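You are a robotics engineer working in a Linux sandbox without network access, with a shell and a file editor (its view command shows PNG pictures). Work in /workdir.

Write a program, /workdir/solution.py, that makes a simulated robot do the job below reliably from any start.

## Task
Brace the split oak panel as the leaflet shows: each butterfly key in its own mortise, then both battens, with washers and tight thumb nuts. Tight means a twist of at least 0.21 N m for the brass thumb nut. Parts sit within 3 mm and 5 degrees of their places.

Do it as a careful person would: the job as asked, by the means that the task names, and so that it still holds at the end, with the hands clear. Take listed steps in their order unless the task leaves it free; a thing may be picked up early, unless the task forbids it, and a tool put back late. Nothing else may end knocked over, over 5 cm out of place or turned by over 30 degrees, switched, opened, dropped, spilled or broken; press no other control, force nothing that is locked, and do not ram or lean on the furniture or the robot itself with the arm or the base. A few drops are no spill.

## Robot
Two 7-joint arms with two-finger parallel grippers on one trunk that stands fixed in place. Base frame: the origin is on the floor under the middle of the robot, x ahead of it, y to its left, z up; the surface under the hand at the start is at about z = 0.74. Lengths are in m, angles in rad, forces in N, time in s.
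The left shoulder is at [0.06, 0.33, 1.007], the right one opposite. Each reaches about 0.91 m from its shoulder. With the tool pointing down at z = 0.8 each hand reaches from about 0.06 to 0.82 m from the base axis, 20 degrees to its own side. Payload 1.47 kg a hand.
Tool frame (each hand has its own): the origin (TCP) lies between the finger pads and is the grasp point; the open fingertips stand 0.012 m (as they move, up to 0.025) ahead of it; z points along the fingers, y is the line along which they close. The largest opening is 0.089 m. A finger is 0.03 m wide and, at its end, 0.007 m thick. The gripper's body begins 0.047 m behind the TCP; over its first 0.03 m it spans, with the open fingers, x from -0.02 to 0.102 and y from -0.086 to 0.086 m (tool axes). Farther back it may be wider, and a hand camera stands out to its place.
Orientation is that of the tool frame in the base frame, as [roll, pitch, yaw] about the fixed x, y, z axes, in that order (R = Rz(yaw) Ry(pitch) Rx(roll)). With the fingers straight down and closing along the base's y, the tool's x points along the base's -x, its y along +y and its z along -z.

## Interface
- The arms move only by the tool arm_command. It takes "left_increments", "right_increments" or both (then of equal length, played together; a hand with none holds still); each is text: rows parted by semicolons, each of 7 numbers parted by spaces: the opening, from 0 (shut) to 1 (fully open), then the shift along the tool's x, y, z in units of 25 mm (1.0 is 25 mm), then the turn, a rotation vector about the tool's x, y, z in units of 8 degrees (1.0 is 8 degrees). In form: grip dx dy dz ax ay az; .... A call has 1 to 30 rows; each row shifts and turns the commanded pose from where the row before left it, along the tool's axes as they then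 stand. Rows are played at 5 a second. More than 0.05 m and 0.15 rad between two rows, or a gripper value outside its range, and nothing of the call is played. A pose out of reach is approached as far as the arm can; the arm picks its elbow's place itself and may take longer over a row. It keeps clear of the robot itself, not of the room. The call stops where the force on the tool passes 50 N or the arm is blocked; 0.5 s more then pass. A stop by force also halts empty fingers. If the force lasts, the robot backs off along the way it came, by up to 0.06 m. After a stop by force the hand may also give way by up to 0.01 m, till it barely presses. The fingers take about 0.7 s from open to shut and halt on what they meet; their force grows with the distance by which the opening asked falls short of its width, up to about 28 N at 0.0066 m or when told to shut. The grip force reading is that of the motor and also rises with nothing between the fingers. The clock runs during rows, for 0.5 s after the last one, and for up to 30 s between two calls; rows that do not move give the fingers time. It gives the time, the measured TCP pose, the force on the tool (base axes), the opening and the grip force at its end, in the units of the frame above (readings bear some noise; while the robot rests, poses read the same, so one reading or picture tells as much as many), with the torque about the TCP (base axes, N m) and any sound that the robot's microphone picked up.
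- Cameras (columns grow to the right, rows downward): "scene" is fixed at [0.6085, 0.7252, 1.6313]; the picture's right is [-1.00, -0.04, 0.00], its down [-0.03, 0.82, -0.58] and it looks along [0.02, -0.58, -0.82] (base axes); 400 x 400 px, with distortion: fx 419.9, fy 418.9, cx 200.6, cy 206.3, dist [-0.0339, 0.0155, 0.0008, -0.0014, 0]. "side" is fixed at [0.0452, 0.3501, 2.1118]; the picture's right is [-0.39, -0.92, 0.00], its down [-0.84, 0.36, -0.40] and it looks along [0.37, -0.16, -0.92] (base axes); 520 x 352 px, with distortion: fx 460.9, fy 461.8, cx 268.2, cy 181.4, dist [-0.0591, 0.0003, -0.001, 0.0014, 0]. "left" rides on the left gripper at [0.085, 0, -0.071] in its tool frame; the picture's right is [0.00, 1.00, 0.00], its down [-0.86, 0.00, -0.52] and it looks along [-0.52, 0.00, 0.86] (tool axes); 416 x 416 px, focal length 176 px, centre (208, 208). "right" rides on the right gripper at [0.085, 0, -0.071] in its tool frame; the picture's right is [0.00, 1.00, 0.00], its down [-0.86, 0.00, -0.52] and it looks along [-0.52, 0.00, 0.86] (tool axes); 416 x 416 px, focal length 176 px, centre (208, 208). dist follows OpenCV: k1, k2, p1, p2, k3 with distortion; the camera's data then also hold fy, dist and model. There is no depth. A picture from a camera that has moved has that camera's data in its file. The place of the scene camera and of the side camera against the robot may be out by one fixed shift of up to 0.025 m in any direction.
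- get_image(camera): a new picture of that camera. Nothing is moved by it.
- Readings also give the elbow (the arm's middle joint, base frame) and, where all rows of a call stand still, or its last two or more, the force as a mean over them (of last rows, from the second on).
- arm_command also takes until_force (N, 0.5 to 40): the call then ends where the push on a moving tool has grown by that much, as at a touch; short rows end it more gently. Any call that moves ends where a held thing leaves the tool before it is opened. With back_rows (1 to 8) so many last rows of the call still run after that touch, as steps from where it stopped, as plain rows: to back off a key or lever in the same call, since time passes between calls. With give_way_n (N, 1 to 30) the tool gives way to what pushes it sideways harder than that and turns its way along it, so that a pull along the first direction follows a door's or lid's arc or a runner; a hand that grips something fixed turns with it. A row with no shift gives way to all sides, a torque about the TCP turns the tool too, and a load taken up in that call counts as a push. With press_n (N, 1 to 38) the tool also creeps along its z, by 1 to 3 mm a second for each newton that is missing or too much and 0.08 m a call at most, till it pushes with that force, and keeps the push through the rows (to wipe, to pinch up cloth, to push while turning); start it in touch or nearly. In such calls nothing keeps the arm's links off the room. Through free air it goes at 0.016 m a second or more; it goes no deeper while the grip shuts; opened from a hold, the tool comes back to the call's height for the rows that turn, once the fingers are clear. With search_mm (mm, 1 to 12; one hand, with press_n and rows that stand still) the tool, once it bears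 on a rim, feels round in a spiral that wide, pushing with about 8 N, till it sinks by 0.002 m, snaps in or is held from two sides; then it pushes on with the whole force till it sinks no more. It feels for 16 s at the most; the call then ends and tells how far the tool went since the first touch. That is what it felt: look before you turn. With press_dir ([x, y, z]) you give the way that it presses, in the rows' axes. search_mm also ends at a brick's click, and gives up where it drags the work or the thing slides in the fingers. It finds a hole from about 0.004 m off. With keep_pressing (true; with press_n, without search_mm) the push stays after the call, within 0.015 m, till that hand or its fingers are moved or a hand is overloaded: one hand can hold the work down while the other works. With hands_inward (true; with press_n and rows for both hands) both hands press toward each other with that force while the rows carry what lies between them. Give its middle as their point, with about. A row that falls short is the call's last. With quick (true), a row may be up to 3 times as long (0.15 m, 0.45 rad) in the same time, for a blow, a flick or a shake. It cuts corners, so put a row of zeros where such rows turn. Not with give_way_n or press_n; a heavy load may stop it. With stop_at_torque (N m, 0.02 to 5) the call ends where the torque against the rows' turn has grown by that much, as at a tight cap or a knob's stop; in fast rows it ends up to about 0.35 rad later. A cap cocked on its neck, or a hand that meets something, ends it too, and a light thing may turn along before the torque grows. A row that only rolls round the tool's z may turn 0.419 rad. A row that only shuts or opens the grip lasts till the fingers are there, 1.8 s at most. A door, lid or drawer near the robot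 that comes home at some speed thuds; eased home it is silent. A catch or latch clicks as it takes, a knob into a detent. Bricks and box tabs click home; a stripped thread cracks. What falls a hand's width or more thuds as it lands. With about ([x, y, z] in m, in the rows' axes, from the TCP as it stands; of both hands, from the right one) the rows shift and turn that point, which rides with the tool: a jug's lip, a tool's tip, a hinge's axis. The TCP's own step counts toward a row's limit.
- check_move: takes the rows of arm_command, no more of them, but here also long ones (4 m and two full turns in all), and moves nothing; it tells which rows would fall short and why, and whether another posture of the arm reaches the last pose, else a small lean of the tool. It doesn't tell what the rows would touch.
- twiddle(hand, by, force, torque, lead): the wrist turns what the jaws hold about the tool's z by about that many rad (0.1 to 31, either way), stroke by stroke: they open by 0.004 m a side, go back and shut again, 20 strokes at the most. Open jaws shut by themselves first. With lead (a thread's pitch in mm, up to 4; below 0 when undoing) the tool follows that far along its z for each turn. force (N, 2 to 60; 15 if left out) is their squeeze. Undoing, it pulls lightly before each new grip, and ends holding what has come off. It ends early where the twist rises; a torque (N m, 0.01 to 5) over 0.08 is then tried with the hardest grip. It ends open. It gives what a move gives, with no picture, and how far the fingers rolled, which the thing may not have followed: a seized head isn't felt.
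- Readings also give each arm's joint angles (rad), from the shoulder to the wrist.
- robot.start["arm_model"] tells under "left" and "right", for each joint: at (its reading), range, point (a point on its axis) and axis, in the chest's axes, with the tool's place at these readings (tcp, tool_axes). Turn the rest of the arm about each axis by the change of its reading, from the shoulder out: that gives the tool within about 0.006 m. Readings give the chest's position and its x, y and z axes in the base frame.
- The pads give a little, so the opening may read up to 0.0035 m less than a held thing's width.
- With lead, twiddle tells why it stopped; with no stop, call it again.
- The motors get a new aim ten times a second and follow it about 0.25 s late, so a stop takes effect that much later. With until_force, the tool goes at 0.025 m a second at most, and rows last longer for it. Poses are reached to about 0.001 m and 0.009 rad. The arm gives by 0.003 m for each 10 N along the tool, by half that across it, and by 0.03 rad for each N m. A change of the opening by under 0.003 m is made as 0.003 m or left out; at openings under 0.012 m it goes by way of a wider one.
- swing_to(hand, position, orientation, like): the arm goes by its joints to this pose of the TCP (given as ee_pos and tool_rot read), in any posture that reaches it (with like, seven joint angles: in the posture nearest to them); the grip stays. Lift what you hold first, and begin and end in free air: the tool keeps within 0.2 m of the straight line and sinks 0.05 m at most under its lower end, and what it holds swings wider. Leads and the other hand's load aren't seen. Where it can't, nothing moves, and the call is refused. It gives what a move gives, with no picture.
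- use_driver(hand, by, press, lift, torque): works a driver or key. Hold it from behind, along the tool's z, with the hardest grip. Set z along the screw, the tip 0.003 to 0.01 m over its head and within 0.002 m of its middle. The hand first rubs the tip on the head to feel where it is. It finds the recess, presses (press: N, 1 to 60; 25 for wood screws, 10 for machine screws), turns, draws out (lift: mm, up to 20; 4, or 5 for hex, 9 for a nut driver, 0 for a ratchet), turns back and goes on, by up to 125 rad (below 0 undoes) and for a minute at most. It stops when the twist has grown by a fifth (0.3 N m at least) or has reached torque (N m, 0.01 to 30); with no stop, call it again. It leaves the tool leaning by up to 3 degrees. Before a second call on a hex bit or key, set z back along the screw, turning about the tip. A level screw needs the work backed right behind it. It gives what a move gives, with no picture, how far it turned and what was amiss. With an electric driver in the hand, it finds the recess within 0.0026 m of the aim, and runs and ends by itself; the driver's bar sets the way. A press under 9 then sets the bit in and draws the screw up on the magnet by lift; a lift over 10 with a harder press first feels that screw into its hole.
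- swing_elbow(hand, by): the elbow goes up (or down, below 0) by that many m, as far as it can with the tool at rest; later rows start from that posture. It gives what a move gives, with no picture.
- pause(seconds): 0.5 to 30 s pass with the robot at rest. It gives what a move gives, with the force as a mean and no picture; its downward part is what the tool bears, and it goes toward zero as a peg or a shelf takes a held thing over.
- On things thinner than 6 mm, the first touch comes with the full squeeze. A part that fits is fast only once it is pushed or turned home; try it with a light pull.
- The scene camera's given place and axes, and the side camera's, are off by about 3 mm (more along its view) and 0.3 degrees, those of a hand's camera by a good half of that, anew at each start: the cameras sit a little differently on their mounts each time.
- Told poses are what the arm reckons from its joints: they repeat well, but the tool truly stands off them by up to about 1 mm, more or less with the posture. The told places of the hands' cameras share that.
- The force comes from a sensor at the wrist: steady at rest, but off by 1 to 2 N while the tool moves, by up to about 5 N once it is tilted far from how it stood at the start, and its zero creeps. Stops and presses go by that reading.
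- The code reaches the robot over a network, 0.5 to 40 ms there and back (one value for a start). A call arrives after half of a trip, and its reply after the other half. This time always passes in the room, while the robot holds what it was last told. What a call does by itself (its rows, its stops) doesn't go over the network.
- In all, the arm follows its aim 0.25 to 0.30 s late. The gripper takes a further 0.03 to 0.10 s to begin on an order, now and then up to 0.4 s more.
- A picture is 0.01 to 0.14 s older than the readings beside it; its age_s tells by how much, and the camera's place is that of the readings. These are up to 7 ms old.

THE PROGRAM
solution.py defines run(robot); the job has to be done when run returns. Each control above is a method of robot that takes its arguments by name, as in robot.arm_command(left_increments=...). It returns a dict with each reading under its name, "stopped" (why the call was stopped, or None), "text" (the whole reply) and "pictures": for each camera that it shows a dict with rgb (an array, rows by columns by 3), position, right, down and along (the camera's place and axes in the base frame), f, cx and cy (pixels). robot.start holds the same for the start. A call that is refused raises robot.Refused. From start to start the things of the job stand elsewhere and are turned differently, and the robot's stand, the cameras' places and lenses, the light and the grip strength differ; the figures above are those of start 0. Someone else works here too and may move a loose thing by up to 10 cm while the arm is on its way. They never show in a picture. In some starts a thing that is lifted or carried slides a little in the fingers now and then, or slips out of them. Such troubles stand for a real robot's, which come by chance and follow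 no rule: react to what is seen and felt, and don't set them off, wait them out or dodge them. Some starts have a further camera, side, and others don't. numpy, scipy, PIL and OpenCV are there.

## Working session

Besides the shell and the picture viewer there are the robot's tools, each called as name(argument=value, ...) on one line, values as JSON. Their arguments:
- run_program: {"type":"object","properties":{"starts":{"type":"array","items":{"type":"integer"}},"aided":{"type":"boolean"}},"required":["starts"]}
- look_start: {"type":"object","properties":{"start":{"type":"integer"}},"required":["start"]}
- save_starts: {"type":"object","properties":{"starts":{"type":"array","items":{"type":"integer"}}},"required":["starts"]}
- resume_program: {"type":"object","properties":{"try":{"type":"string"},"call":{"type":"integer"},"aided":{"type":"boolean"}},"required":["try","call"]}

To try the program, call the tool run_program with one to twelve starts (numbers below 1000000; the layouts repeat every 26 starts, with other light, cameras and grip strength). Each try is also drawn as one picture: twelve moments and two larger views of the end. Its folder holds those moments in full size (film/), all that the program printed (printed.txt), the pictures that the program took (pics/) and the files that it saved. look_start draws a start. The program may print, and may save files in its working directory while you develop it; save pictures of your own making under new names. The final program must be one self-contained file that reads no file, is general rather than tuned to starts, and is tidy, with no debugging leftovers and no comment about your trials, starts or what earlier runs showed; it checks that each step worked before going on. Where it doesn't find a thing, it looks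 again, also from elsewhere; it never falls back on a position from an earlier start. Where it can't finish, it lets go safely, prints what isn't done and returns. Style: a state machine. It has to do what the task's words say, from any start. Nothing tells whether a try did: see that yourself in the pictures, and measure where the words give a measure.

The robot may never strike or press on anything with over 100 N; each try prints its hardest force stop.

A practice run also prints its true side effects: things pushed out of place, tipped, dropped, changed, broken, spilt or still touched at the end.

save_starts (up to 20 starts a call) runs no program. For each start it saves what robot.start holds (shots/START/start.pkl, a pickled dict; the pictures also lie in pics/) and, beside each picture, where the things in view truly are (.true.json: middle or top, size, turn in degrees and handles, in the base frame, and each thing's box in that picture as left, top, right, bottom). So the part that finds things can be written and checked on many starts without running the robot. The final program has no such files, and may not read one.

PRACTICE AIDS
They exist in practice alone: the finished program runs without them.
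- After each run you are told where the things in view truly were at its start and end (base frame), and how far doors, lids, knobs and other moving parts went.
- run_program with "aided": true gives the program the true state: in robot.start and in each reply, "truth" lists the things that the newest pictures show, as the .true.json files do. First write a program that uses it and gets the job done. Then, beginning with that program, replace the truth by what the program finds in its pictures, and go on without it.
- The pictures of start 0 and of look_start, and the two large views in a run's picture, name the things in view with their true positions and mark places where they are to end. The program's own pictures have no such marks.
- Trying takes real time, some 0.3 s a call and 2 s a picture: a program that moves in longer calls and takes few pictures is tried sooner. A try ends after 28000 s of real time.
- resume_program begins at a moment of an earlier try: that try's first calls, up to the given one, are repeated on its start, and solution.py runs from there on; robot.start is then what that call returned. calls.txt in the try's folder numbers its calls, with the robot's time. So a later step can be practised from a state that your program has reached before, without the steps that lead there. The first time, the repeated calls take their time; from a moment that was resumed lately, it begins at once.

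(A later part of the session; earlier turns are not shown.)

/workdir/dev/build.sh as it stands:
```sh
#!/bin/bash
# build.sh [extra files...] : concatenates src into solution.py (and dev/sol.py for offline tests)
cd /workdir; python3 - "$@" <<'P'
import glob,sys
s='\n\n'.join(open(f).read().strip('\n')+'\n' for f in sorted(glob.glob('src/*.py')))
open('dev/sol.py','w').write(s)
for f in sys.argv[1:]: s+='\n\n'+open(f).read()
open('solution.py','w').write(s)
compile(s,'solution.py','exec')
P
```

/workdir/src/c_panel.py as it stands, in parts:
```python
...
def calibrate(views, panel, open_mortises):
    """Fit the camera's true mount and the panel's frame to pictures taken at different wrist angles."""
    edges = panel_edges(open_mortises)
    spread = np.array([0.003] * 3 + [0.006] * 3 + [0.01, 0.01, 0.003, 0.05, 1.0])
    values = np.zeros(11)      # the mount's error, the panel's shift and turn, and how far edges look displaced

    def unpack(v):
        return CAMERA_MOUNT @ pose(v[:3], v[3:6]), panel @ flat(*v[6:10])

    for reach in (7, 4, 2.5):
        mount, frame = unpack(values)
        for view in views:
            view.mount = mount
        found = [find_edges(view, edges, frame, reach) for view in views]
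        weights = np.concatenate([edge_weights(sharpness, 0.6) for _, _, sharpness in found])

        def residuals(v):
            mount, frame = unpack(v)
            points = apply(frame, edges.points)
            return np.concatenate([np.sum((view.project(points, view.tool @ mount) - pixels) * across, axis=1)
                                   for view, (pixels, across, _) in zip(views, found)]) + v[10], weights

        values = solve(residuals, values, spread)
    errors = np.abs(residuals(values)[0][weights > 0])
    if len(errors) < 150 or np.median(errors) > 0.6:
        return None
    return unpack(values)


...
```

```bash
cd /workdir; sed -i 's/\[0.01, 0.01, 0.003, 0.05, 1.0\]/[0.01, 0.01, 0.0001, 0.05, 1.0]/' src/c_panel.py; cd dev; F='settled|SWING|  fit |RETRY'; ./lg 030_start140 215 275 170 | grep -Ev "$F"; echo; ./lg 030_start149 385 450 170 | grep -Ev "$F"; echo; ./lg 030_start151 1180 1270 170 | grep -Ev "$F"
```

```text
 216.2 #138     l arm_com {'until_force': 4.0} pos [563.7  37.5 790.8] w 74.8 F [ 0.  -0.2  0.4] Tz 0.020 yaw 1.568 j7 -0.88 STOP stopped in row 5 (left hand): the force 
 217.6 #139     l arm_com {'press_n': 10.0} pos [564.5  36.9 790.4] w 74.8 F [-2.6  2.2 10. ] Tz 0.030 yaw 1.569 j7 -0.88  
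 219.0 #140     l arm_com {} pos [564.2  37.1 790.3] w 84.8 F [-0.1  0.1  0.2] Tz 0.010 yaw 1.568 j7 -0.88  
 220.9 #142 CHECK left extra large key
 224.0 #145   shows 0.60 extra large key [564.1  37.5 770.7] truth []
 224.0 #145 CHOOSE left 
 224.0 #145 PICK left 
 226.3 #147   sight small key ('0.86', array([ 1., -1.]))
 229.7 #149   shows 0.67 small key [662.9 -75.6 751. ] truth []
 232.6 #151     l arm_com {'until_force': 4.0} pos [659.2 -76.4 778.3] w 59.9 F [-0.3  0.   0.1] Tz 0.010 yaw -2.839 j7 0.97  
 234.0 #152     l arm_com {} pos [659.2 -76.4 778.5] w 0.0 F [-0.3  0.2  0.1] Tz 0.000 yaw -2.839 j7 0.97  
 234.0 #152   grip small key [662.9 -75.6 751. ] tilt 0 yaw 107 sc 0.80 l w42 t0.14 r-0.00 skew0.00 u0 d-0.2 o18 c0.37 small key
 234.0 #152 PRINT pick: the fingers closed to 0 mm, which is not the small key
 234.0 #152 RECOVER left 
 235.0 #153     l arm_com {} pos [659.2 -76.4 778.5] w 10.0 F [-0.3  0.1  0.1] Tz 0.010 yaw -2.839 j7 0.97  
 236.1 #154 CHOOSE left 
 236.1 #154 SEARCH left 
 249.3 #161   leads [[608.0, -62.0], [716.0, 70.0], [845.0, -128.0]]
 249.3 #161 SEARCH right 
 249.3 #161   leads [[608.0, -62.0], [716.0, 70.0], [845.0, -128.0]]
 249.3 #161 INSPECT right 
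 269.4 #173   found small key [609.7 -62.1 751. ] tilt 0 yaw -76 sc 0.72 truth []
 269.4 #173 CHOOSE right 
 269.4 #173 PICK right 

 385.2 #261     l arm_com {'until_force': 4.0} pos [631.3  41.4 814.3] w 23.3 F [-0.5  0.1  0.4] Tz 0.010 yaw 2.627 j7 0.01 STOP stopped in row 9 (left hand): the force o
 386.6 #262     l arm_com {'press_n': 10.0} pos [632.   40.6 814. ] w 23.3 F [-4.   2.5 11.4] Tz 0.010 yaw 2.628 j7 0.02  
 388.1 #263     l arm_com {} pos [631.9  40.9 814. ] w 33.7 F [-0.3  0.6 -0.2] Tz 0.010 yaw 2.628 j7 0.02  
 390.0 #265 CHECK left washer on the far stud of the first batten
 392.7 #268   shows 0.73 washer [632.4  40.2 790.5] truth []
 392.7 #268 CHOOSE left 
 392.7 #268 PICK left 
 396.7 #270   sight washer ('0.98', array([ 1., -1.]))
 401.1 #273   shows 0.59 washer [728.9  78.1 744. ] truth []
 403.5 #275     l arm_com {'until_force': 4.0} pos [728.3  80.2 767.2] w 42.5 F [-0.5  0.3  0.2] Tz 0.020 yaw 1.835 j7 -0.88  
 405.1 #276     l arm_com {} pos [728.1  80.1 767.3] w 0.0 F [0.2 0.4 0. ] Tz 0.010 yaw 1.835 j7 -0.88  
 405.1 #276   grip washer [728.9  78.1 744. ] tilt 0 yaw 0 sc 0.93 l w24 t0.07 r0.00 skew0.00 u0 d3.2 o18 c0.32 washer on the far stud of the second batten
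 405.1 #276 PRINT pick: the fingers closed to 0 mm, which is not the washer
 405.1 #276 RECOVER left 
 406.1 #277     l arm_com {} pos [728.1  80.1 767.3] w 10.0 F [0.  0.4 0. ] Tz 0.010 yaw 1.835 j7 -0.88  
 407.2 #278 CHOOSE left 
 407.2 #278 SEARCH left 
 412.3 #282   leads [[707.0, 173.0], [671.0, -49.0], [674.0, 224.0]]
 412.3 #282 SEARCH left 
 412.3 #282   leads [[707.0, 173.0], [671.0, -49.0], [674.0, 224.0]]
 412.3 #282 INSPECT left 
 432.5 #294   found washer [706.6 174.5 744. ] tilt 0 yaw -37 sc 0.61 truth []
 432.5 #294   found washer [706.6 174.5 744. ] tilt 0 yaw 15 sc 0.61 truth []
 432.5 #294 CHOOSE left 
 432.5 #294 PICK left 
 441.3 #298     l arm_com {'until_force': 4.0} pos [707.  174.5 766.3] w 42.5 F [-0.3  0.3 -0.2] Tz 0.020 yaw 0.526 j7 -2.23  
 442.5 #299     l arm_com {} pos [707.  174.5 766.5] w 24.1 F [-0.3  0.6 -0.3] Tz 0.020 yaw 0.526 j7 -2.23  
 443.9 #300     l arm_com {'until_force': 12.0} pos [707.1 174.6 779.1] w 24.1 F [-0.6  0.3  0. ] Tz 0.010 yaw 0.526 j7 -2.24  
 443.9 #300   grip washer [706.6 174.5 744. ] tilt 0 yaw 15 sc 0.61 l w24 t-0.00 r0.00 skew0.00 u0 d4.3 o18 c0.25 washer on the far stud of the second batten
 443.9 #300 FIT left washer on the far stud of the second batten

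1183.3 #744   PROOF True 0.235 [15, 12, 13, 9, 12, 9, 6, 4, 9, 6, 7, 14, 17, 19, 23, 25]
1184.2 #745     r arm_com {} pos [495.9 210.9 824.8] w 37.2 F [-0.3  0.3  0.3] Tz 0.000 yaw -2.434 j7 -0.24  
1185.3 #746 CHOOSE right 
1185.3 #746 PICK right 
1190.2 #748   sight thumb nut ('0.97', array([ 0., -1.]))
1195.9 #751   shows 0.75 thumb nut [714.3 -55.6 748. ] truth []
1198.6 #753     r arm_com {'until_force': 4.0} pos [714.5 -57.1 770.8] w 46.4 F [-0.7  0.3  0.8] Tz 0.000 yaw -1.569 j7 1.11 STOP stopped in row 4 (right hand): the force
1198.6 #753   grip thumb nut [714.3 -55.6 748. ] tilt 0 yaw 0 sc 0.85 r w28 t0.07 r0.00 skew0.00 u0 d7.2 o18 c1.34 STAGE
1198.6 #753 PRINT pick: the fingers met something on their way down round the thumb nut
1198.6 #753 RECOVER right 
1199.6 #754     r arm_com {} pos [714.5 -57.1 770.7] w 56.4 F [-0.2  0.5  0.1] Tz 0.000 yaw -1.569 j7 1.11  
1200.7 #755 CHOOSE right 
1200.7 #755 SEARCH right 
1206.0 #759   leads [[716.0, -57.0], [638.0, 45.0], [626.0, 72.0]]
1206.0 #759 SEARCH right 
1206.0 #759   leads [[716.0, -57.0], [638.0, 45.0], [626.0, 72.0]]
1206.0 #759 INSPECT right 
1226.3 #772   found thumb nut [714.7 -55.4 748. ] tilt 0 yaw -140 sc 0.62 truth []
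1226.3 #772 CHOOSE right 
1226.3 #772 PICK right 
1238.4 #776     r arm_com {'until_force': 4.0} pos [713.8 -54.2 767.1] w 46.4 F [0.1 0.3 0.1] Tz -0.010 yaw 2.275 j7 -1.25  
1239.3 #777     r arm_com {} pos [713.9 -54.  767.6] w 28.1 F [0.  0.7 0.7] Tz -0.010 yaw 2.275 j7 -1.25  
1240.6 #778     r arm_com {'until_force': 12.0} pos [713.4 -54.6 779. ] w 28.1 F [-0.1  0.4 -0.7] Tz -0.010 yaw 2.275 j7 -1.25  
1240.6 #778   grip thumb nut [714.7 -55.4 748. ] tilt 0 yaw -140 sc 0.62 r w28 t0.07 r-0.00 skew0.00 u0 d7.2 o18 c1.35 STAGE
1240.6 #778 SET_DOWN right 
1240.6 #778   landing lean [-0.0, 0.08, 0.0] thumb nut [360.  60. 748.] tilt 0 yaw -60 sc 0.00
1249.3 #780     r arm_com {'until_force': 3.0} pos [359.5  60.5 767.1] w 28.1 F [-0.1 -0.2  0.2] Tz 0.000 yaw -2.621 j7 -0.50 STOP stopped in row 7 (right hand): the forc
1250.2 #781     r arm_com {} pos [359.4  60.5 767. ] w 38.1 F [-0.2 -0.1  0.3] Tz 0.000 yaw -2.621 j7 -0.50  
1251.2 #782 CHOOSE right 
1251.2 #782 SEARCH right 
1251.2 #782   leads [[361.0, 61.0]]
1251.2 #782 INSPECT right 
```

```bash
cd /workdir; dev/build.sh dev/log.py; cp -r src bak/src_031; df -h /workdir | tail -1
```

```text
/dev/vda        252G  7.6G   74G  10% /
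```

run_program(starts=[152,153,154,155,156,157,158,159,160,161,162,165], aided=false)

```text
start 152: the program ran to its end; ended at 1272 s after 731 calls; force stops 1, the hardest at 61 N; side effects: none; picture: runs/031_start152/film.png
truly, at the start (base frame, m): small butterfly key middle [0.697, -0.169, 0.751], turned 45.0 degrees; large butterfly key middle [0.585, 0.339, 0.751], turned -57.0 degrees; medium butterfly key middle [0.461, 0.365, 0.751], turned 171.0 degrees; extra large butterfly key middle [0.489, -0.143, 0.751], turned -102.0 degrees; pale batten middle [0.339, 0.334, 0.749], turned -1.0 degrees; pale batten middle [0.792, -0.218, 0.749], turned 179.0 degrees; thick white washer middle [0.389, 0.248, 0.744], turned -132.0 degrees; thick white washer middle [0.715, 0.164, 0.744], turned 178.0 degrees; thick white washer middle [0.415, 0.041, 0.744], turned -155.0 degrees; thick white washer middle [0.711, 0.103, 0.744], turned 9.0 degrees; brass thumb nut middle [0.705, 0.441, 0.748], turned 27.0 degrees; brass thumb nut middle [0.668, 0.365, 0.748], turned -70.0 degrees; brass thumb nut middle [0.714, -0.105, 0.748], turned 161.0 degrees; brass thumb nut middle [0.598, -0.122, 0.748], turned 133.0 degrees; split oak panel middle [0.564, 0.125, 0.776], turned -90.0 degrees; gilt capital middle [0.384, -0.288, 0.748], turned -90.0 degrees
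truly, at the end (base frame, m): small butterfly key middle [0.565, 0.264, 0.772], turned 90.0 degrees; large butterfly key middle [0.564, 0.154, 0.772], turned -91.0 degrees; medium butterfly key middle [0.564, 0.095, 0.772], turned 89.0 degrees; extra large butterfly key middle [0.564, -0.013, 0.772], turned -90.0 degrees; pale batten middle [0.565, 0.211, 0.779], turned -90.0 degrees; pale batten middle [0.564, 0.041, 0.779], turned -91.0 degrees; thick white washer middle [0.495, 0.042, 0.792], turned -148.0 degrees; thick white washer middle [0.373, 0.158, 0.744], turned -120.0 degrees; thick white washer middle [0.497, 0.211, 0.792], turned -155.0 degrees; thick white washer middle [0.711, 0.103, 0.744], turned 9.0 degrees; brass thumb nut middle [0.705, 0.441, 0.748], turned 27.0 degrees; brass thumb nut middle [0.668, 0.365, 0.748], turned -70.0 degrees; brass thumb nut middle [0.714, -0.105, 0.748], turned 161.0 degrees; brass thumb nut middle [0.598, -0.122, 0.748], turned 133.0 degrees; gilt gable middle [0.349, -0.55, 0.767], turned -90.0 degrees; red column middle [0.414, -0.41, 0.79], turned -90.0 degrees
139 fit: the extra large key has shifted in the fingers
175 fit: the large key has shifted in the fingers
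180 fit: the large key has shifted in the fingers
363 fit: the batten has shifted in the fingers
365 fit: the batten has shifted in the fingers
485 fit: the batten has shifted in the fingers
487 fit: the batten has shifted in the fingers
528 fit: the batten slipped from the right hand
648 fit: the batten has shifted in the fingers
650 fit: the batten has shifted in the fingers
728 fit: the washer has shifted in the fingers
776 fit: the washer has shifted in the fingers
806 fit: the washer has shifted in the fingers
808 fit: the washer has shifted in the fingers
848 pick: the fingers closed to 0 mm, which is not the washer
882 pick: the fingers closed to 20 mm, which is not the washer
924 pick: the fingers closed to 0 mm, which is not the washer
967 pick: the fingers closed to 0 mm, which is not the washer
1001 pick: the fingers closed to 0 mm, which is not the washer
1043 pick: the fingers closed to 0 mm, which is not the washer
1094 pick: the fingers closed to 0 mm, which is not the washer
1135 pick: the fingers closed to 0 mm, which is not the washer
1173 pick: the fingers closed to 0 mm, which is not the washer
1218 pick: the fingers closed to 0 mm, which is not the washer
1264 pick: the fingers closed to 0 mm, which is not the washer
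1264 not done: the washer on the far stud of the first batten
1264 not done: the washer on the far stud of the second batten
1264 not done: the thumb nut on the far stud of the first batten
1264 not done: the thumb nut on the near stud of the first batten
1264 not done: the thumb nut on the far stud of the second batten
1264 not done: the thumb nut on the near stud of the second batten

start 153: the program ran to its end; ended at 1047 s after 650 calls; force stops 0; side effects: none; picture: runs/031_start153/film.png
truly, at the start (base frame, m): small butterfly key middle [0.601, -0.144, 0.751], turned -166.0 degrees; large butterfly key middle [0.328, 0.381, 0.751], turned 59.0 degrees; medium butterfly key middle [0.588, 0.451, 0.751], turned 65.0 degrees; extra large butterfly key middle [0.377, -0.071, 0.751], turned 113.0 degrees; pale batten middle [0.622, 0.355, 0.749], turned -83.0 degrees; pale batten middle [0.538, -0.085, 0.749], turned -89.0 degrees; thick white washer middle [0.729, 0.064, 0.744], turned -102.0 degrees; thick white washer middle [0.721, 0.125, 0.744], turned 115.0 degrees; thick white washer middle [0.424, 0.101, 0.744], turned -19.0 degrees; thick white washer middle [0.718, 0.211, 0.744], turned 31.0 degrees; brass thumb nut middle [0.777, 0.406, 0.748], turned -100.0 degrees; brass thumb nut middle [0.81, 0.486, 0.748], turned -40.0 degrees; brass thumb nut middle [0.735, -0.17, 0.748], turned -92.0 degrees; brass thumb nut middle [0.73, -0.057, 0.748], turned 122.0 degrees; gilt capital middle [0.384, -0.288, 0.748], turned -90.0 degrees; gilt capital middle [0.444, -0.288, 0.748], turned -90.0 degrees
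truly, at the end (base frame, m): small butterfly key middle [0.564, 0.263, 0.772], turned 90.0 degrees; large butterfly key middle [0.564, 0.153, 0.772], turned -90.0 degrees; medium butterfly key middle [0.564, 0.095, 0.772], turned -90.0 degrees; extra large butterfly key middle [0.564, -0.013, 0.772], turned 90.0 degrees; pale batten middle [0.565, 0.21, 0.779], turned -90.0 degrees; pale batten middle [0.565, 0.041, 0.779], turned -90.0 degrees; thick white washer middle [0.496, 0.04, 0.792], turned -57.0 degrees; thick white washer middle [0.633, 0.21, 0.792], turned -170.0 degrees; thick white washer middle [0.497, 0.21, 0.792], turned -33.0 degrees; thick white washer middle [0.633, 0.04, 0.792], turned 75.0 degrees; brass thumb nut middle [0.496, 0.041, 0.804], turned -168.0 degrees; brass thumb nut middle [0.632, 0.211, 0.804], turned 152.0 degrees; brass thumb nut middle [0.632, 0.041, 0.804], turned -37.0 degrees; brass thumb nut middle [0.496, 0.211, 0.804], turned 95.0 degrees; gilt gable middle [0.349, -0.55, 0.767], turned -90.0 degrees; red column middle [0.414, -0.41, 0.79], turned -90.0 degrees

start 154: the program ran to its end; ended at 1129 s after 718 calls; force stops 0; side effects: none; picture: runs/031_start154/film.png
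truly, at the start (base frame, m): small butterfly key middle [0.349, 0.135, 0.751], turned 58.0 degrees; large butterfly key middle [0.667, 0.453, 0.751], turned -89.0 degrees; medium butterfly key middle [0.753, 0.406, 0.751], turned 41.0 degrees; extra large butterfly key middle [0.72, -0.135, 0.751], turned -19.0 degrees; pale batten middle [0.581, 0.354, 0.749], turned -80.0 degrees; pale batten middle [0.41, -0.099, 0.749], turned -1.0 degrees; thick white washer middle [0.725, 0.166, 0.744], turned -24.0 degrees; thick white washer middle [0.72, 0.12, 0.744], turned -159.0 degrees; thick white washer middle [0.803, -0.159, 0.744], turned -124.0 degrees; thick white washer middle [0.493, -0.104, 0.744], turned 100.0 degrees; brass thumb nut middle [0.426, 0.363, 0.748], turned -44.0 degrees; brass thumb nut middle [0.562, 0.456, 0.748], turned -29.0 degrees; brass thumb nut middle [0.359, -0.132, 0.748], turned -47.0 degrees; brass thumb nut middle [0.482, -0.151, 0.748], turned 17.0 degrees; split oak panel middle [0.564, 0.125, 0.776], turned -90.0 degrees; gilt capital middle [0.384, -0.288, 0.748], turned -90.0 degrees
truly, at the end (base frame, m): small butterfly key middle [0.564, 0.264, 0.772], turned 90.0 degrees; large butterfly key middle [0.564, 0.154, 0.772], turned 90.0 degrees; medium butterfly key middle [0.564, 0.095, 0.772], turned -90.0 degrees; extra large butterfly key middle [0.564, -0.012, 0.772], turned 90.0 degrees; pale batten middle [0.565, 0.21, 0.779], turned -90.0 degrees; pale batten middle [0.564, 0.04, 0.779], turned 90.0 degrees; thick white washer middle [0.496, 0.21, 0.792], turned 179.0 degrees; thick white washer middle [0.631, 0.04, 0.792], turned -105.0 degrees; thick white washer middle [0.632, 0.21, 0.792], turned -121.0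 degrees; thick white washer middle [0.496, 0.041, 0.792], turned 88.0 degrees; brass thumb nut middle [0.632, 0.21, 0.804], turned -103.0 degrees; brass thumb nut middle [0.632, 0.04, 0.804], turned -48.0 degrees; brass thumb nut middle [0.496, 0.21, 0.804], turned -17.0 degrees; brass thumb nut middle [0.496, 0.04, 0.804], turned -18.0 degrees; gilt gable middle [0.349, -0.55, 0.767], turned -90.0 degrees; red column middle [0.414, -0.41, 0.79], turned -90.0 degrees
306 pick: the fingers closed to 0 mm, which is not the washer

start 155: the program ran to its end; ended at 1149 s after 735 calls; force stops 0; side effects: none; picture: runs/031_start155/film.png
truly, at the start (base frame, m): small butterfly key middle [0.723, -0.025, 0.751], turned 140.0 degrees; large butterfly key middle [0.35, 0.302, 0.751], turned -66.0 degrees; medium butterfly key middle [0.477, 0.317, 0.751], turned -179.0 degrees; extra large butterfly key middle [0.449, -0.294, 0.751], turned -61.0 degrees; pale batten middle [0.64, 0.249, 0.749], turned 86.0 degrees; pale batten middle [0.435, -0.207, 0.749], turned -93.0 degrees; thick white washer middle [0.733, 0.093, 0.744], turned 28.0 degrees; thick white washer middle [0.805, 0.323, 0.744], turned -24.0 degrees; thick white washer middle [0.652, -0.205, 0.744], turned 39.0 degrees; thick white washer middle [0.69, -0.269, 0.744], turned -83.0 degrees; brass thumb nut middle [0.662, 0.366, 0.748], turned 80.0 degrees; brass thumb nut middle [0.72, 0.156, 0.748], turned -6.0 degrees; brass thumb nut middle [0.749, -0.265, 0.748], turned -40.0 degrees; brass thumb nut middle [0.373, -0.295, 0.748], turned 61.0 degrees; split oak panel middle [0.564, 0.025, 0.776], turned -90.0 degrees; gilt capital middle [0.384, -0.388, 0.748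], turned -90.0 degrees
truly, at the end (base frame, m): small butterfly key middle [0.564, 0.163, 0.772], turned 90.0 degrees; large butterfly key middle [0.564, 0.052, 0.772], turned -90.0 degrees; medium butterfly key middle [0.564, -0.006, 0.772], turned 90.0 degrees; extra large butterfly key middle [0.564, -0.113, 0.772], turned 90.0 degrees; pale batten middle [0.565, 0.109, 0.779], turned 90.0 degrees; pale batten middle [0.564, -0.061, 0.779], turned -91.0 degrees; thick white washer middle [0.632, -0.061, 0.792], turned 75.0 degrees; thick white washer middle [0.632, 0.11, 0.792], turned -32.0 degrees; thick white washer middle [0.496, -0.06, 0.792], turned 73.0 degrees; thick white washer middle [0.496, 0.11, 0.792], turned -32.0 degrees; brass thumb nut middle [0.496, 0.11, 0.804], turned 73.0 degrees; brass thumb nut middle [0.632, 0.109, 0.804], turned 73.0 degrees; brass thumb nut middle [0.495, -0.06, 0.804], turned -15.0 degrees; brass thumb nut middle [0.631, -0.061, 0.804], turned -153.0 degrees; red column middle [0.414, -0.51, 0.79], turned -90.0 degrees; blue column middle [0.469, -0.51, 0.79], turned -90.0 degrees

start 156: the program ran to its end; ended at 1124 s after 705 calls; force stops 0; side effects: none; picture: runs/031_start156/film.png
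truly, at the start (base frame, m): small butterfly key middle [0.676, -0.12, 0.751], turned 33.0 degrees; large butterfly key middle [0.588, 0.475, 0.751], turned 107.0 degrees; medium butterfly key middle [0.717, 0.44, 0.751], turned -26.0 degrees; extra large butterfly key middle [0.366, -0.072, 0.751], turned -153.0 degrees; pale batten middle [0.453, 0.373, 0.749], turned 107.0 degrees; pale batten middle [0.439, 0.124, 0.749], turned -165.0 degrees; thick white washer middle [0.809, 0.463, 0.744], turned -173.0 degrees; thick white washer middle [0.764, 0.165, 0.744], turned -23.0 degrees; thick white washer middle [0.615, -0.175, 0.744], turned 152.0 degrees; thick white washer middle [0.446, -0.086, 0.744], turned -118.0 degrees; brass thumb nut middle [0.661, 0.475, 0.748], turned -14.0 degrees; brass thumb nut middle [0.63, 0.406, 0.748], turned -35.0 degrees; brass thumb nut middle [0.548, -0.091, 0.748], turned -169.0 degrees; brass thumb nut middle [0.748, -0.2, 0.748], turned -20.0 degrees; gilt capital middle [0.434, -0.288, 0.748], turned -90.0 degrees; gilt capital middle [0.494, -0.288, 0.748], turned -90.0 degrees
truly, at the end (base frame, m): small butterfly key middle [0.614, 0.263, 0.772], turned -90.0 degrees; large butterfly key middle [0.614, 0.153, 0.772], turned 90.0 degrees; medium butterfly key middle [0.613, 0.095, 0.772], turned -90.0 degrees; extra large butterfly key middle [0.614, -0.012, 0.772], turned -90.0 degrees; pale batten middle [0.613, 0.04, 0.779], turned 90.0 degrees; pale batten middle [0.614, 0.21, 0.779], turned -90.0 degrees; thick white washer middle [0.682, 0.21, 0.792], turned 82.0 degrees; thick white washer middle [0.546, 0.21, 0.792], turned 87.0 degrees; thick white washer middle [0.681, 0.041, 0.792], turned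 165.0 degrees; thick white washer middle [0.546, 0.04, 0.792], turned -104.0 degrees; brass thumb nut middle [0.681, 0.21, 0.804], turned -8.0 degrees; brass thumb nut middle [0.545, 0.04, 0.804], turned -51.0 degrees; brass thumb nut middle [0.545, 0.21, 0.804], turned -112.0 degrees; brass thumb nut middle [0.681, 0.04, 0.804], turned -72.0 degrees; gilt gable middle [0.399, -0.55, 0.767], turned -90.0 degrees; red column middle [0.464, -0.41, 0.79], turned -90.0 degrees
469 pick: the thumb nut does not lie as it did

start 157: the program ran to its end; ended at 1178 s after 713 calls; force stops 0; side effects: none; picture: runs/031_start157/film.png
truly, at the start (base frame, m): small butterfly key middle [0.384, -0.067, 0.751], turned 62.0 degrees; large butterfly key middle [0.427, 0.324, 0.751], turned -101.0 degrees; medium butterfly key middle [0.597, 0.37, 0.751], turned -133.0 degrees; extra large butterfly key middle [0.719, -0.054, 0.751], turned 84.0 degrees; pale batten middle [0.589, 0.298, 0.749], turned -81.0 degrees; pale batten middle [0.581, -0.167, 0.749], turned 107.0 degrees; thick white washer middle [0.72, 0.071, 0.744], turned -73.0 degrees; thick white washer middle [0.705, 0.391, 0.744], turned 178.0 degrees; thick white washer middle [0.71, 0.028, 0.744], turned -4.0 degrees; thick white washer middle [0.704, -0.241, 0.744], turned 100.0 degrees; brass thumb nut middle [0.419, 0.43, 0.748], turned -98.0 degrees; brass thumb nut middle [0.726, 0.318, 0.748], turned 92.0 degrees; brass thumb nut middle [0.777, -0.193, 0.748], turned 111.0 degrees; brass thumb nut middle [0.399, -0.201, 0.748], turned 109.0 degrees; gilt capital middle [0.384, -0.338, 0.748], turned -90.0 degrees; gilt capital middle [0.444, -0.338, 0.748], turned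 -90.0 degrees
truly, at the end (base frame, m): small butterfly key middle [0.565, 0.214, 0.772], turned 90.0 degrees; large butterfly key middle [0.565, 0.104, 0.772], turned 90.0 degrees; medium butterfly key middle [0.565, 0.045, 0.772], turned 90.0 degrees; extra large butterfly key middle [0.565, -0.062, 0.772], turned 90.0 degrees; pale batten middle [0.565, 0.161, 0.779], turned -90.0 degrees; pale batten middle [0.564, -0.009, 0.779], turned 91.0 degrees; thick white washer middle [0.633, 0.162, 0.792], turned -13.0 degrees; thick white washer middle [0.633, -0.009, 0.792], turned 132.0 degrees; thick white washer middle [0.498, -0.01, 0.792], turned 55.0 degrees; thick white washer middle [0.496, 0.161, 0.792], turned 128.0 degrees; brass thumb nut middle [0.496, 0.161, 0.804], turned -131.0 degrees; brass thumb nut middle [0.497, -0.009, 0.804], turned -38.0 degrees; brass thumb nut middle [0.633, -0.009, 0.804], turned -32.0 degrees; brass thumb nut middle [0.632, 0.161, 0.804], turned 55.0 degrees; red column middle [0.414, -0.46, 0.79], turned -90.0 degrees; blue column middle [0.469, -0.46, 0.79], turned -90.0 degrees
241 fit: the extra large key slipped from the right hand
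558 fit: the thumb nut slipped from the left hand

start 158: the program ran to its end; ended at 1142 s after 646 calls; force stops 0; side effects: none; picture: runs/031_start158/film.png
truly, at the start (base frame, m): small butterfly key middle [0.644, -0.117, 0.751], turned -114.0 degrees; large butterfly key middle [0.603, 0.437, 0.751], turned 97.0 degrees; medium butterfly key middle [0.375, 0.35, 0.751], turned 51.0 degrees; extra large butterfly key middle [0.513, -0.173, 0.751], turned -109.0 degrees; pale batten middle [0.566, 0.37, 0.749], turned -87.0 degrees; pale batten middle [0.714, 0.149, 0.749], turned 15.0 degrees; thick white washer middle [0.404, 0.081, 0.744], turned 173.0 degrees; thick white washer middle [0.424, 0.463, 0.744], turned -80.0 degrees; thick white washer middle [0.741, -0.181, 0.744], turned -46.0 degrees; thick white washer middle [0.702, -0.1, 0.744], turned -36.0 degrees; brass thumb nut middle [0.701, 0.334, 0.748], turned -85.0 degrees; brass thumb nut middle [0.789, 0.373, 0.748], turned 8.0 degrees; brass thumb nut middle [0.716, -0.022, 0.748], turned 28.0 degrees; brass thumb nut middle [0.502, -0.11, 0.748], turned -70.0 degrees; gilt capital middle [0.444, -0.288, 0.748], turned -90.0 degrees; gilt capital middle [0.504, -0.288, 0.748], turned -90.0 degrees
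truly, at the end (base frame, m): small butterfly key middle [0.564, 0.264, 0.772], turned 90.0 degrees; large butterfly key middle [0.564, 0.154, 0.772], turned -90.0 degrees; medium butterfly key middle [0.564, 0.096, 0.772], turned -90.0 degrees; extra large butterfly key middle [0.563, -0.013, 0.772], turned -90.0 degrees; pale batten middle [0.564, 0.211, 0.779], turned -90.0 degrees; pale batten middle [0.564, 0.04, 0.779], turned 90.0 degrees; thick white washer middle [0.404, 0.081, 0.744], turned 173.0 degrees; thick white washer middle [0.362, 0.174, 0.744], turned -50.0 degrees; thick white washer middle [0.741, -0.181, 0.744], turned -46.0 degrees; thick white washer middle [0.702, -0.1, 0.744], turned -36.0 degrees; brass thumb nut middle [0.701, 0.334, 0.748], turned -85.0 degrees; brass thumb nut middle [0.789, 0.373, 0.748], turned 8.0 degrees; brass thumb nut middle [0.716, -0.022, 0.748], turned 28.0 degrees; brass thumb nut middle [0.502, -0.11, 0.748], turned -70.0 degrees; gilt gable middle [0.349, -0.55, 0.767], turned -90.0 degrees; red column middle [0.414, -0.41, 0.79], turned -90.0 degrees
86 pick: the extra large key does not lie as it did
333 fit: the batten has shifted in the fingers
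335 fit: the batten has shifted in the fingers
406 fit: the batten has shifted in the fingers
408 fit: the batten has shifted in the fingers
453 fit: the batten has shifted in the fingers
454 fit: the batten has shifted in the fingers
552 check: the washer on the near stud of the second batten is not to be seen in its place
639 pick: the fingers closed to 0 mm, which is not the washer
683 pick: the fingers closed to 0 mm, which is not the washer
726 pick: the fingers closed to 0 mm, which is not the washer
770 pick: the fingers closed to 0 mm, which is not the washer
812 pick: the fingers closed to 0 mm, which is not the washer
857 pick: the fingers closed to 0 mm, which is not the washer
903 pick: the fingers closed to 0 mm, which is not the washer
946 pick: the fingers closed to 0 mm, which is not the washer
991 pick: the fingers closed to 0 mm, which is not the washer
1036 pick: the fingers closed to 0 mm, which is not the washer
1088 pick: the fingers closed to 0 mm, which is not the washer
1134 pick: the fingers closed to 0 mm, which is not the washer
1134 not done: the washer on the far stud of the first batten
1134 not done: the washer on the near stud of the first batten
1134 not done: the washer on the far stud of the second batten
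1134 not done: the washer on the near stud of the second batten
1134 not done: the thumb nut on the far stud of the first batten
1134 not done: the thumb nut on the near stud of the first batten
1134 not done: the thumb nut on the far stud of the second batten
1134 not done: the thumb nut on the near stud of the second batten

start 159: the program ran to its end; ended at 1134 s after 715 calls; force stops 0; side effects: none; picture: runs/031_start159/film.png
truly, at the start (base frame, m): small butterfly key middle [0.692, -0.066, 0.751], turned 58.0 degrees; large butterfly key middle [0.415, 0.368, 0.751], turned -19.0 degrees; medium butterfly key middle [0.6, 0.493, 0.751], turned 137.0 degrees; extra large butterfly key middle [0.5, -0.147, 0.751], turned 80.0 degrees; pale batten middle [0.397, 0.206, 0.749], turned 178.0 degrees; pale batten middle [0.538, -0.067, 0.749], turned -78.0 degrees; thick white washer middle [0.811, 0.494, 0.744], turned -134.0 degrees; thick white washer middle [0.474, 0.44, 0.744], turned -28.0 degrees; thick white washer middle [0.602, -0.136, 0.744], turned -33.0 degrees; thick white washer middle [0.699, -0.005, 0.744], turned 72.0 degrees; brass thumb nut middle [0.527, 0.417, 0.748], turned 75.0 degrees; brass thumb nut middle [0.726, 0.318, 0.748], turned -11.0 degrees; brass thumb nut middle [0.724, 0.121, 0.748], turned 24.0 degrees; brass thumb nut middle [0.809, -0.113, 0.748], turned 25.0 degrees; split oak panel middle [0.564, 0.175, 0.776], turned -90.0 degrees; gilt capital middle [0.384, -0.238, 0.748], turned -90.0 degrees
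truly, at the end (base frame, m): small butterfly key middle [0.564, 0.312, 0.772], turned -90.0 degrees; large butterfly key middle [0.564, 0.203, 0.772], turned -90.0 degrees; medium butterfly key middle [0.563, 0.144, 0.772], turned 90.0 degrees; extra large butterfly key middle [0.564, 0.037, 0.772], turned 90.0 degrees; pale batten middle [0.564, 0.259, 0.779], turned -90.0 degrees; pale batten middle [0.563, 0.09, 0.779], turned -90.0 degrees; thick white washer middle [0.632, 0.259, 0.792], turned -165.0 degrees; thick white washer middle [0.496, 0.089, 0.792], turned -73.0 degrees; thick white washer middle [0.632, 0.09, 0.792], turned -17.0 degrees; thick white washer middle [0.496, 0.259, 0.792], turned 58.0 degrees; brass thumb nut middle [0.496, 0.259, 0.804], turned 11.0 degrees; brass thumb nut middle [0.496, 0.089, 0.804], turned 74.0 degrees; brass thumb nut middle [0.632, 0.089, 0.804], turned 34.0 degrees; brass thumb nut middle [0.632, 0.259, 0.804], turned 41.0 degrees; gilt gable middle [0.349, -0.5, 0.767], turned -90.0 degrees; gilt cornice middle [0.419, -0.56, 0.748], turned -90.0 degrees

start 160: the program ran to its end; ended at 1211 s after 716 calls; force stops 0; side effects: none; picture: runs/031_start160/film.png
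truly, at the start (base frame, m): small butterfly key middle [0.439, -0.216, 0.751], turned 113.0 degrees; large butterfly key middle [0.372, 0.076, 0.751], turned -24.0 degrees; medium butterfly key middle [0.61, 0.321, 0.751], turned 170.0 degrees; extra large butterfly key middle [0.79, -0.265, 0.751], turned -61.0 degrees; pale batten middle [0.537, 0.259, 0.749], turned -91.0 degrees; pale batten middle [0.603, -0.278, 0.749], turned -46.0 degrees; thick white washer middle [0.44, 0.306, 0.744], turned -25.0 degrees; thick white washer middle [0.716, 0.237, 0.744], turned -48.0 degrees; thick white washer middle [0.709, -0.017, 0.744], turned -49.0 degrees; thick white washer middle [0.732, -0.149, 0.744], turned 20.0 degrees; brass thumb nut middle [0.867, 0.281, 0.748], turned 121.0 degrees; brass thumb nut middle [0.72, 0.151, 0.748], turned 58.0 degrees; brass thumb nut middle [0.715, 0.065, 0.748], turned 12.0 degrees; brass thumb nut middle [0.71, -0.282, 0.748], turned 93.0 degrees; split oak panel middle [0.564, 0.025, 0.776], turned -90.0 degrees; gilt capital middle [0.444, -0.388, 0.748], turned -90.0 degrees
truly, at the end (base frame, m): small butterfly key middle [0.563, 0.164, 0.772], turned 90.0 degrees; large butterfly key middle [0.563, 0.054, 0.772], turned -90.0 degrees; medium butterfly key middle [0.564, -0.004, 0.772], turned 90.0 degrees; extra large butterfly key middle [0.563, -0.112, 0.772], turned -90.0 degrees; pale batten middle [0.563, 0.111, 0.779], turned -89.0 degrees; pale batten middle [0.564, -0.059, 0.779], turned -90.0 degrees; thick white washer middle [0.496, 0.111, 0.792], turned -24.0 degrees; thick white washer middle [0.496, -0.059, 0.792], turned -158.0 degrees; thick white washer middle [0.631, 0.11, 0.792], turned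 -50.0 degrees; thick white washer middle [0.631, -0.058, 0.792], turned -42.0 degrees; brass thumb nut middle [0.495, 0.111, 0.804], turned 80.0 degrees; brass thumb nut middle [0.631, 0.111, 0.804], turned 130.0 degrees; brass thumb nut middle [0.495, -0.059, 0.804], turned 23.0 degrees; brass thumb nut middle [0.631, -0.059, 0.804], turned 71.0 degrees; red column middle [0.414, -0.51, 0.79], turned -90.0 degrees; blue column middle [0.469, -0.51, 0.79], turned -90.0 degrees
228 set_down: the extra large key slipped from the right hand
264 pick: the fingers closed to 0 mm, which is not the extra large key

start 161: the program ran to its end; ended at 1128 s after 718 calls; force stops 0; side effects: none; picture: runs/031_start161/film.png
truly, at the start (base frame, m): small butterfly key middle [0.332, -0.202, 0.751], turned -93.0 degrees; large butterfly key middle [0.702, 0.29, 0.751], turned 77.0 degrees; medium butterfly key middle [0.698, 0.235, 0.751], turned 82.0 degrees; extra large butterfly key middle [0.496, -0.306, 0.751], turned -25.0 degrees; pale batten middle [0.329, 0.137, 0.749], turned -105.0 degrees; pale batten middle [0.499, -0.224, 0.749], turned -88.0 degrees; thick white washer middle [0.796, 0.306, 0.744], turned 102.0 degrees; thick white washer middle [0.634, 0.37, 0.744], turned -1.0 degrees; thick white washer middle [0.707, 0.008, 0.744], turned 133.0 degrees; thick white washer middle [0.719, -0.1, 0.744], turned 178.0 degrees; brass thumb nut middle [0.719, 0.119, 0.748], turned -92.0 degrees; brass thumb nut middle [0.586, 0.332, 0.748], turned -119.0 degrees; brass thumb nut middle [0.776, -0.272, 0.748], turned 108.0 degrees; brass thumb nut middle [0.711, -0.221, 0.748], turned 37.0 degrees; split oak panel middle [0.564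, 0.025, 0.776], turned -90.0 degrees; gilt capital middle [0.384, -0.388, 0.748], turned -90.0 degrees
truly, at the end (base frame, m): small butterfly key middle [0.564, 0.164, 0.772], turned -90.0 degrees; large butterfly key middle [0.563, 0.054, 0.772], turned -90.0 degrees; medium butterfly key middle [0.564, -0.004, 0.772], turned 90.0 degrees; extra large butterfly key middle [0.564, -0.111, 0.772], turned 90.0 degrees; pale batten middle [0.563, 0.111, 0.779], turned -89.0 degrees; pale batten middle [0.564, -0.058, 0.779], turned -90.0 degrees; thick white washer middle [0.632, -0.058, 0.792], turned 73.0 degrees; thick white washer middle [0.496, -0.059, 0.792], turned -58.0 degrees; thick white washer middle [0.632, 0.112, 0.792], turned -77.0 degrees; thick white washer middle [0.496, 0.112, 0.792], turned 133.0 degrees; brass thumb nut middle [0.719, 0.119, 0.748], turned -92.0 degrees; brass thumb nut middle [0.496, -0.058, 0.804], turned -13.0 degrees; brass thumb nut middle [0.776, -0.272, 0.748], turned 108.0 degrees; brass thumb nut middle [0.711, -0.221, 0.748], turned 37.0 degrees; red column middle [0.414, -0.51, 0.79], turned -90.0 degrees; blue column middle [0.469, -0.51, 0.79], turned -90.0 degrees
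216 fit: the large key slipped from the left hand
268 fit: the second batten stops 4 mm short
500 fit: the thumb nut slipped from the left hand
558 thread: the thumb nut on the near stud of the first batten is not between the fingers
609 thread: the thumb nut on the near stud of the first batten is not between the fingers
659 thread: the thumb nut on the near stud of the first batten is not between the fingers
709 thread: the thumb nut on the near stud of the first batten is not between the fingers
758 thread: the thumb nut on the near stud of the first batten is not between the fingers
809 thread: the thumb nut on the near stud of the first batten is not between the fingers
859 thread: the thumb nut on the near stud of the first batten is not between the fingers
910 thread: the thumb nut on the near stud of the first batten is not between the fingers
959 thread: the thumb nut on the near stud of the first batten is not between the fingers
1010 thread: the thumb nut on the near stud of the first batten is not between the fingers
1061 thread: the thumb nut on the near stud of the first batten is not between the fingers
1119 thread: the thumb nut on the near stud of the first batten is not between the fingers
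1119 not done: the thumb nut on the far stud of the first batten
1119 not done: the thumb nut on the near stud of the first batten
1119 not done: the thumb nut on the far stud of the second batten
1119 not done: the thumb nut on the near stud of the second batten

start 162: the program ran to its end; ended at 1101 s after 686 calls; force stops 0; side effects: none; picture: runs/031_start162/film.png
truly, at the start (base frame, m): small butterfly key middle [0.38, 0.225, 0.751], turned 41.0 degrees; large butterfly key middle [0.581, 0.539, 0.751], turned 65.0 degrees; medium butterfly key middle [0.793, 0.483, 0.751], turned 136.0 degrees; extra large butterfly key middle [0.559, -0.065, 0.751], turned -174.0 degrees; pale batten middle [0.425, 0.49, 0.749], turned 81.0 degrees; pale batten middle [0.574, 0.02, 0.749], turned -92.0 degrees; thick white washer middle [0.734, 0.17, 0.744], turned 135.0 degrees; thick white washer middle [0.604, 0.451, 0.744], turned -72.0 degrees; thick white washer middle [0.507, -0.075, 0.744], turned -49.0 degrees; thick white washer middle [0.731, -0.03, 0.744], turned 35.0 degrees; brass thumb nut middle [0.72, 0.241, 0.748], turned -132.0 degrees; brass thumb nut middle [0.701, 0.501, 0.748], turned 118.0 degrees; brass thumb nut middle [0.401, -0.011, 0.748], turned 70.0 degrees; brass thumb nut middle [0.632, -0.105, 0.748], turned -125.0 degrees; gilt capital middle [0.384, -0.188, 0.748], turned -90.0 degrees; red column middle [0.414, -0.31, 0.79], turned -90.0 degrees
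truly, at the end (base frame, m): small butterfly key middle [0.565, 0.364, 0.772], turned 90.0 degrees; large butterfly key middle [0.565, 0.254, 0.772], turned -90.0 degrees; medium butterfly key middle [0.565, 0.196, 0.772], turned 90.0 degrees; extra large butterfly key middle [0.565, 0.088, 0.772], turned -90.0 degrees; pale batten middle [0.566, 0.311, 0.779], turned 90.0 degrees; pale batten middle [0.565, 0.14, 0.779], turned -90.0 degrees; thick white washer middle [0.497, 0.311, 0.792], turned -149.0 degrees; thick white washer middle [0.633, 0.311, 0.792], turned -146.0 degrees; thick white washer middle [0.497, 0.141, 0.792], turned -25.0 degrees; thick white washer middle [0.633, 0.141, 0.792], turned 114.0 degrees; brass thumb nut middle [0.633, 0.311, 0.804], turned -47.0 degrees; brass thumb nut middle [0.497, 0.311, 0.804], turned 101.0 degrees; brass thumb nut middle [0.497, 0.141, 0.804], turned 86.0 degrees; brass thumb nut middle [0.633, 0.141, 0.804], turned -49.0 degrees; gilt gable middle [0.349, -0.45, 0.767], turned -90.0 degrees; gilt cornice middle [0.419, -0.51, 0.748], turned -90.0 degrees

start 165: the program ran to its end; ended at 1050 s after 528 calls; force stops 0; side effects: none; picture: runs/031_start165/film.png
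truly, at the start (base frame, m): small butterfly key middle [0.402, 0.132, 0.751], turned 142.0 degrees; large butterfly key middle [0.551, 0.465, 0.751], turned -95.0 degrees; medium butterfly key middle [0.881, 0.413, 0.751], turned 32.0 degrees; extra large butterfly key middle [0.359, -0.122, 0.751], turned 16.0 degrees; pale batten middle [0.341, 0.313, 0.749], turned -67.0 degrees; pale batten middle [0.588, -0.086, 0.749], turned -86.0 degrees; thick white washer middle [0.704, 0.171, 0.744], turned 158.0 degrees; thick white washer middle [0.718, 0.377, 0.744], turned -109.0 degrees; thick white washer middle [0.578, -0.163, 0.744], turned -117.0 degrees; thick white washer middle [0.706, 0.109, 0.744], turned -91.0 degrees; brass thumb nut middle [0.609, 0.354, 0.748], turned 60.0 degrees; brass thumb nut middle [0.479, 0.477, 0.748], turned -83.0 degrees; brass thumb nut middle [0.718, 0.233, 0.748], turned 25.0 degrees; brass thumb nut middle [0.39, -0.001, 0.748], turned -94.0 degrees; gilt capital middle [0.384, -0.288, 0.748], turned -90.0 degrees; split oak panel middle [0.564, 0.125, 0.776], turned -90.0 degrees
truly, at the end (base frame, m): small butterfly key middle [0.292, -0.139, 0.75], turned -176.0 degrees; large butterfly key middle [0.551, 0.465, 0.751], turned -95.0 degrees; medium butterfly key middle [0.881, 0.413, 0.751], turned 32.0 degrees; extra large butterfly key middle [0.564, -0.012, 0.772], turned 90.0 degrees; pale batten middle [0.341, 0.313, 0.749], turned -67.0 degrees; pale batten middle [0.588, -0.086, 0.749], turned -86.0 degrees; thick white washer middle [0.704, 0.171, 0.744], turned 158.0 degrees; thick white washer middle [0.718, 0.377, 0.744], turned -109.0 degrees; thick white washer middle [0.578, -0.163, 0.744],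 turned -117.0 degrees; thick white washer middle [0.706, 0.109, 0.744], turned -91.0 degrees; brass thumb nut middle [0.609, 0.354, 0.748], turned 60.0 degrees; brass thumb nut middle [0.479, 0.477, 0.748], turned -83.0 degrees; brass thumb nut middle [0.718, 0.233, 0.748], turned 25.0 degrees; brass thumb nut middle [0.39, -0.001, 0.748], turned -94.0 degrees; gilt capital middle [0.384, -0.288, 0.748], turned -90.0 degrees; gilt capital middle [0.444, -0.288, 0.748], turned -90.0 degrees
98 fit: the extra large key has shifted in the fingers
145 fit: the small key slipped from the left hand
188 fit: the small key slipped from the left hand
245 set_down: the right hand did not get where it was sent (out of reach)
421 set_down: the left hand did not get where it was sent (out of reach)
492 set_down: the left hand did not get where it was sent (out of reach)
562 set_down: the small key slipped from the left hand
624 set_down: the left hand did not get where it was sent (out of reach)
693 set_down: the left hand did not get where it was sent (out of reach)
764 set_down: the left hand did not get where it was sent (out of reach)
834 set_down: the left hand did not get where it was sent (out of reach)
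905 set_down: the left hand did not get where it was sent (out of reach)
975 set_down: the left hand did not get where it was sent (out of reach)
1046 set_down: the left hand did not get where it was sent (out of reach)
1046 not done: the medium key
1046 not done: the large key
1046 not done: the small key
1046 not done: the first batten
1046 not done: the second batten
1046 not done: the washer on the far stud of the first batten
1046 not done: the washer on the near stud of the first batten
1046 not done: the washer on the far stud of the second batten
1046 not done: the washer on the near stud of the second batten
1046 not done: the thumb nut on the far stud of the first batten
1046 not done: the thumb nut on the near stud of the first batten
1046 not done: the thumb nut on the far stud of the second batten
1046 not done: the thumb nut on the near stud of the second batten
1050 finish: the left hand did not get where it was sent (out of reach)
```

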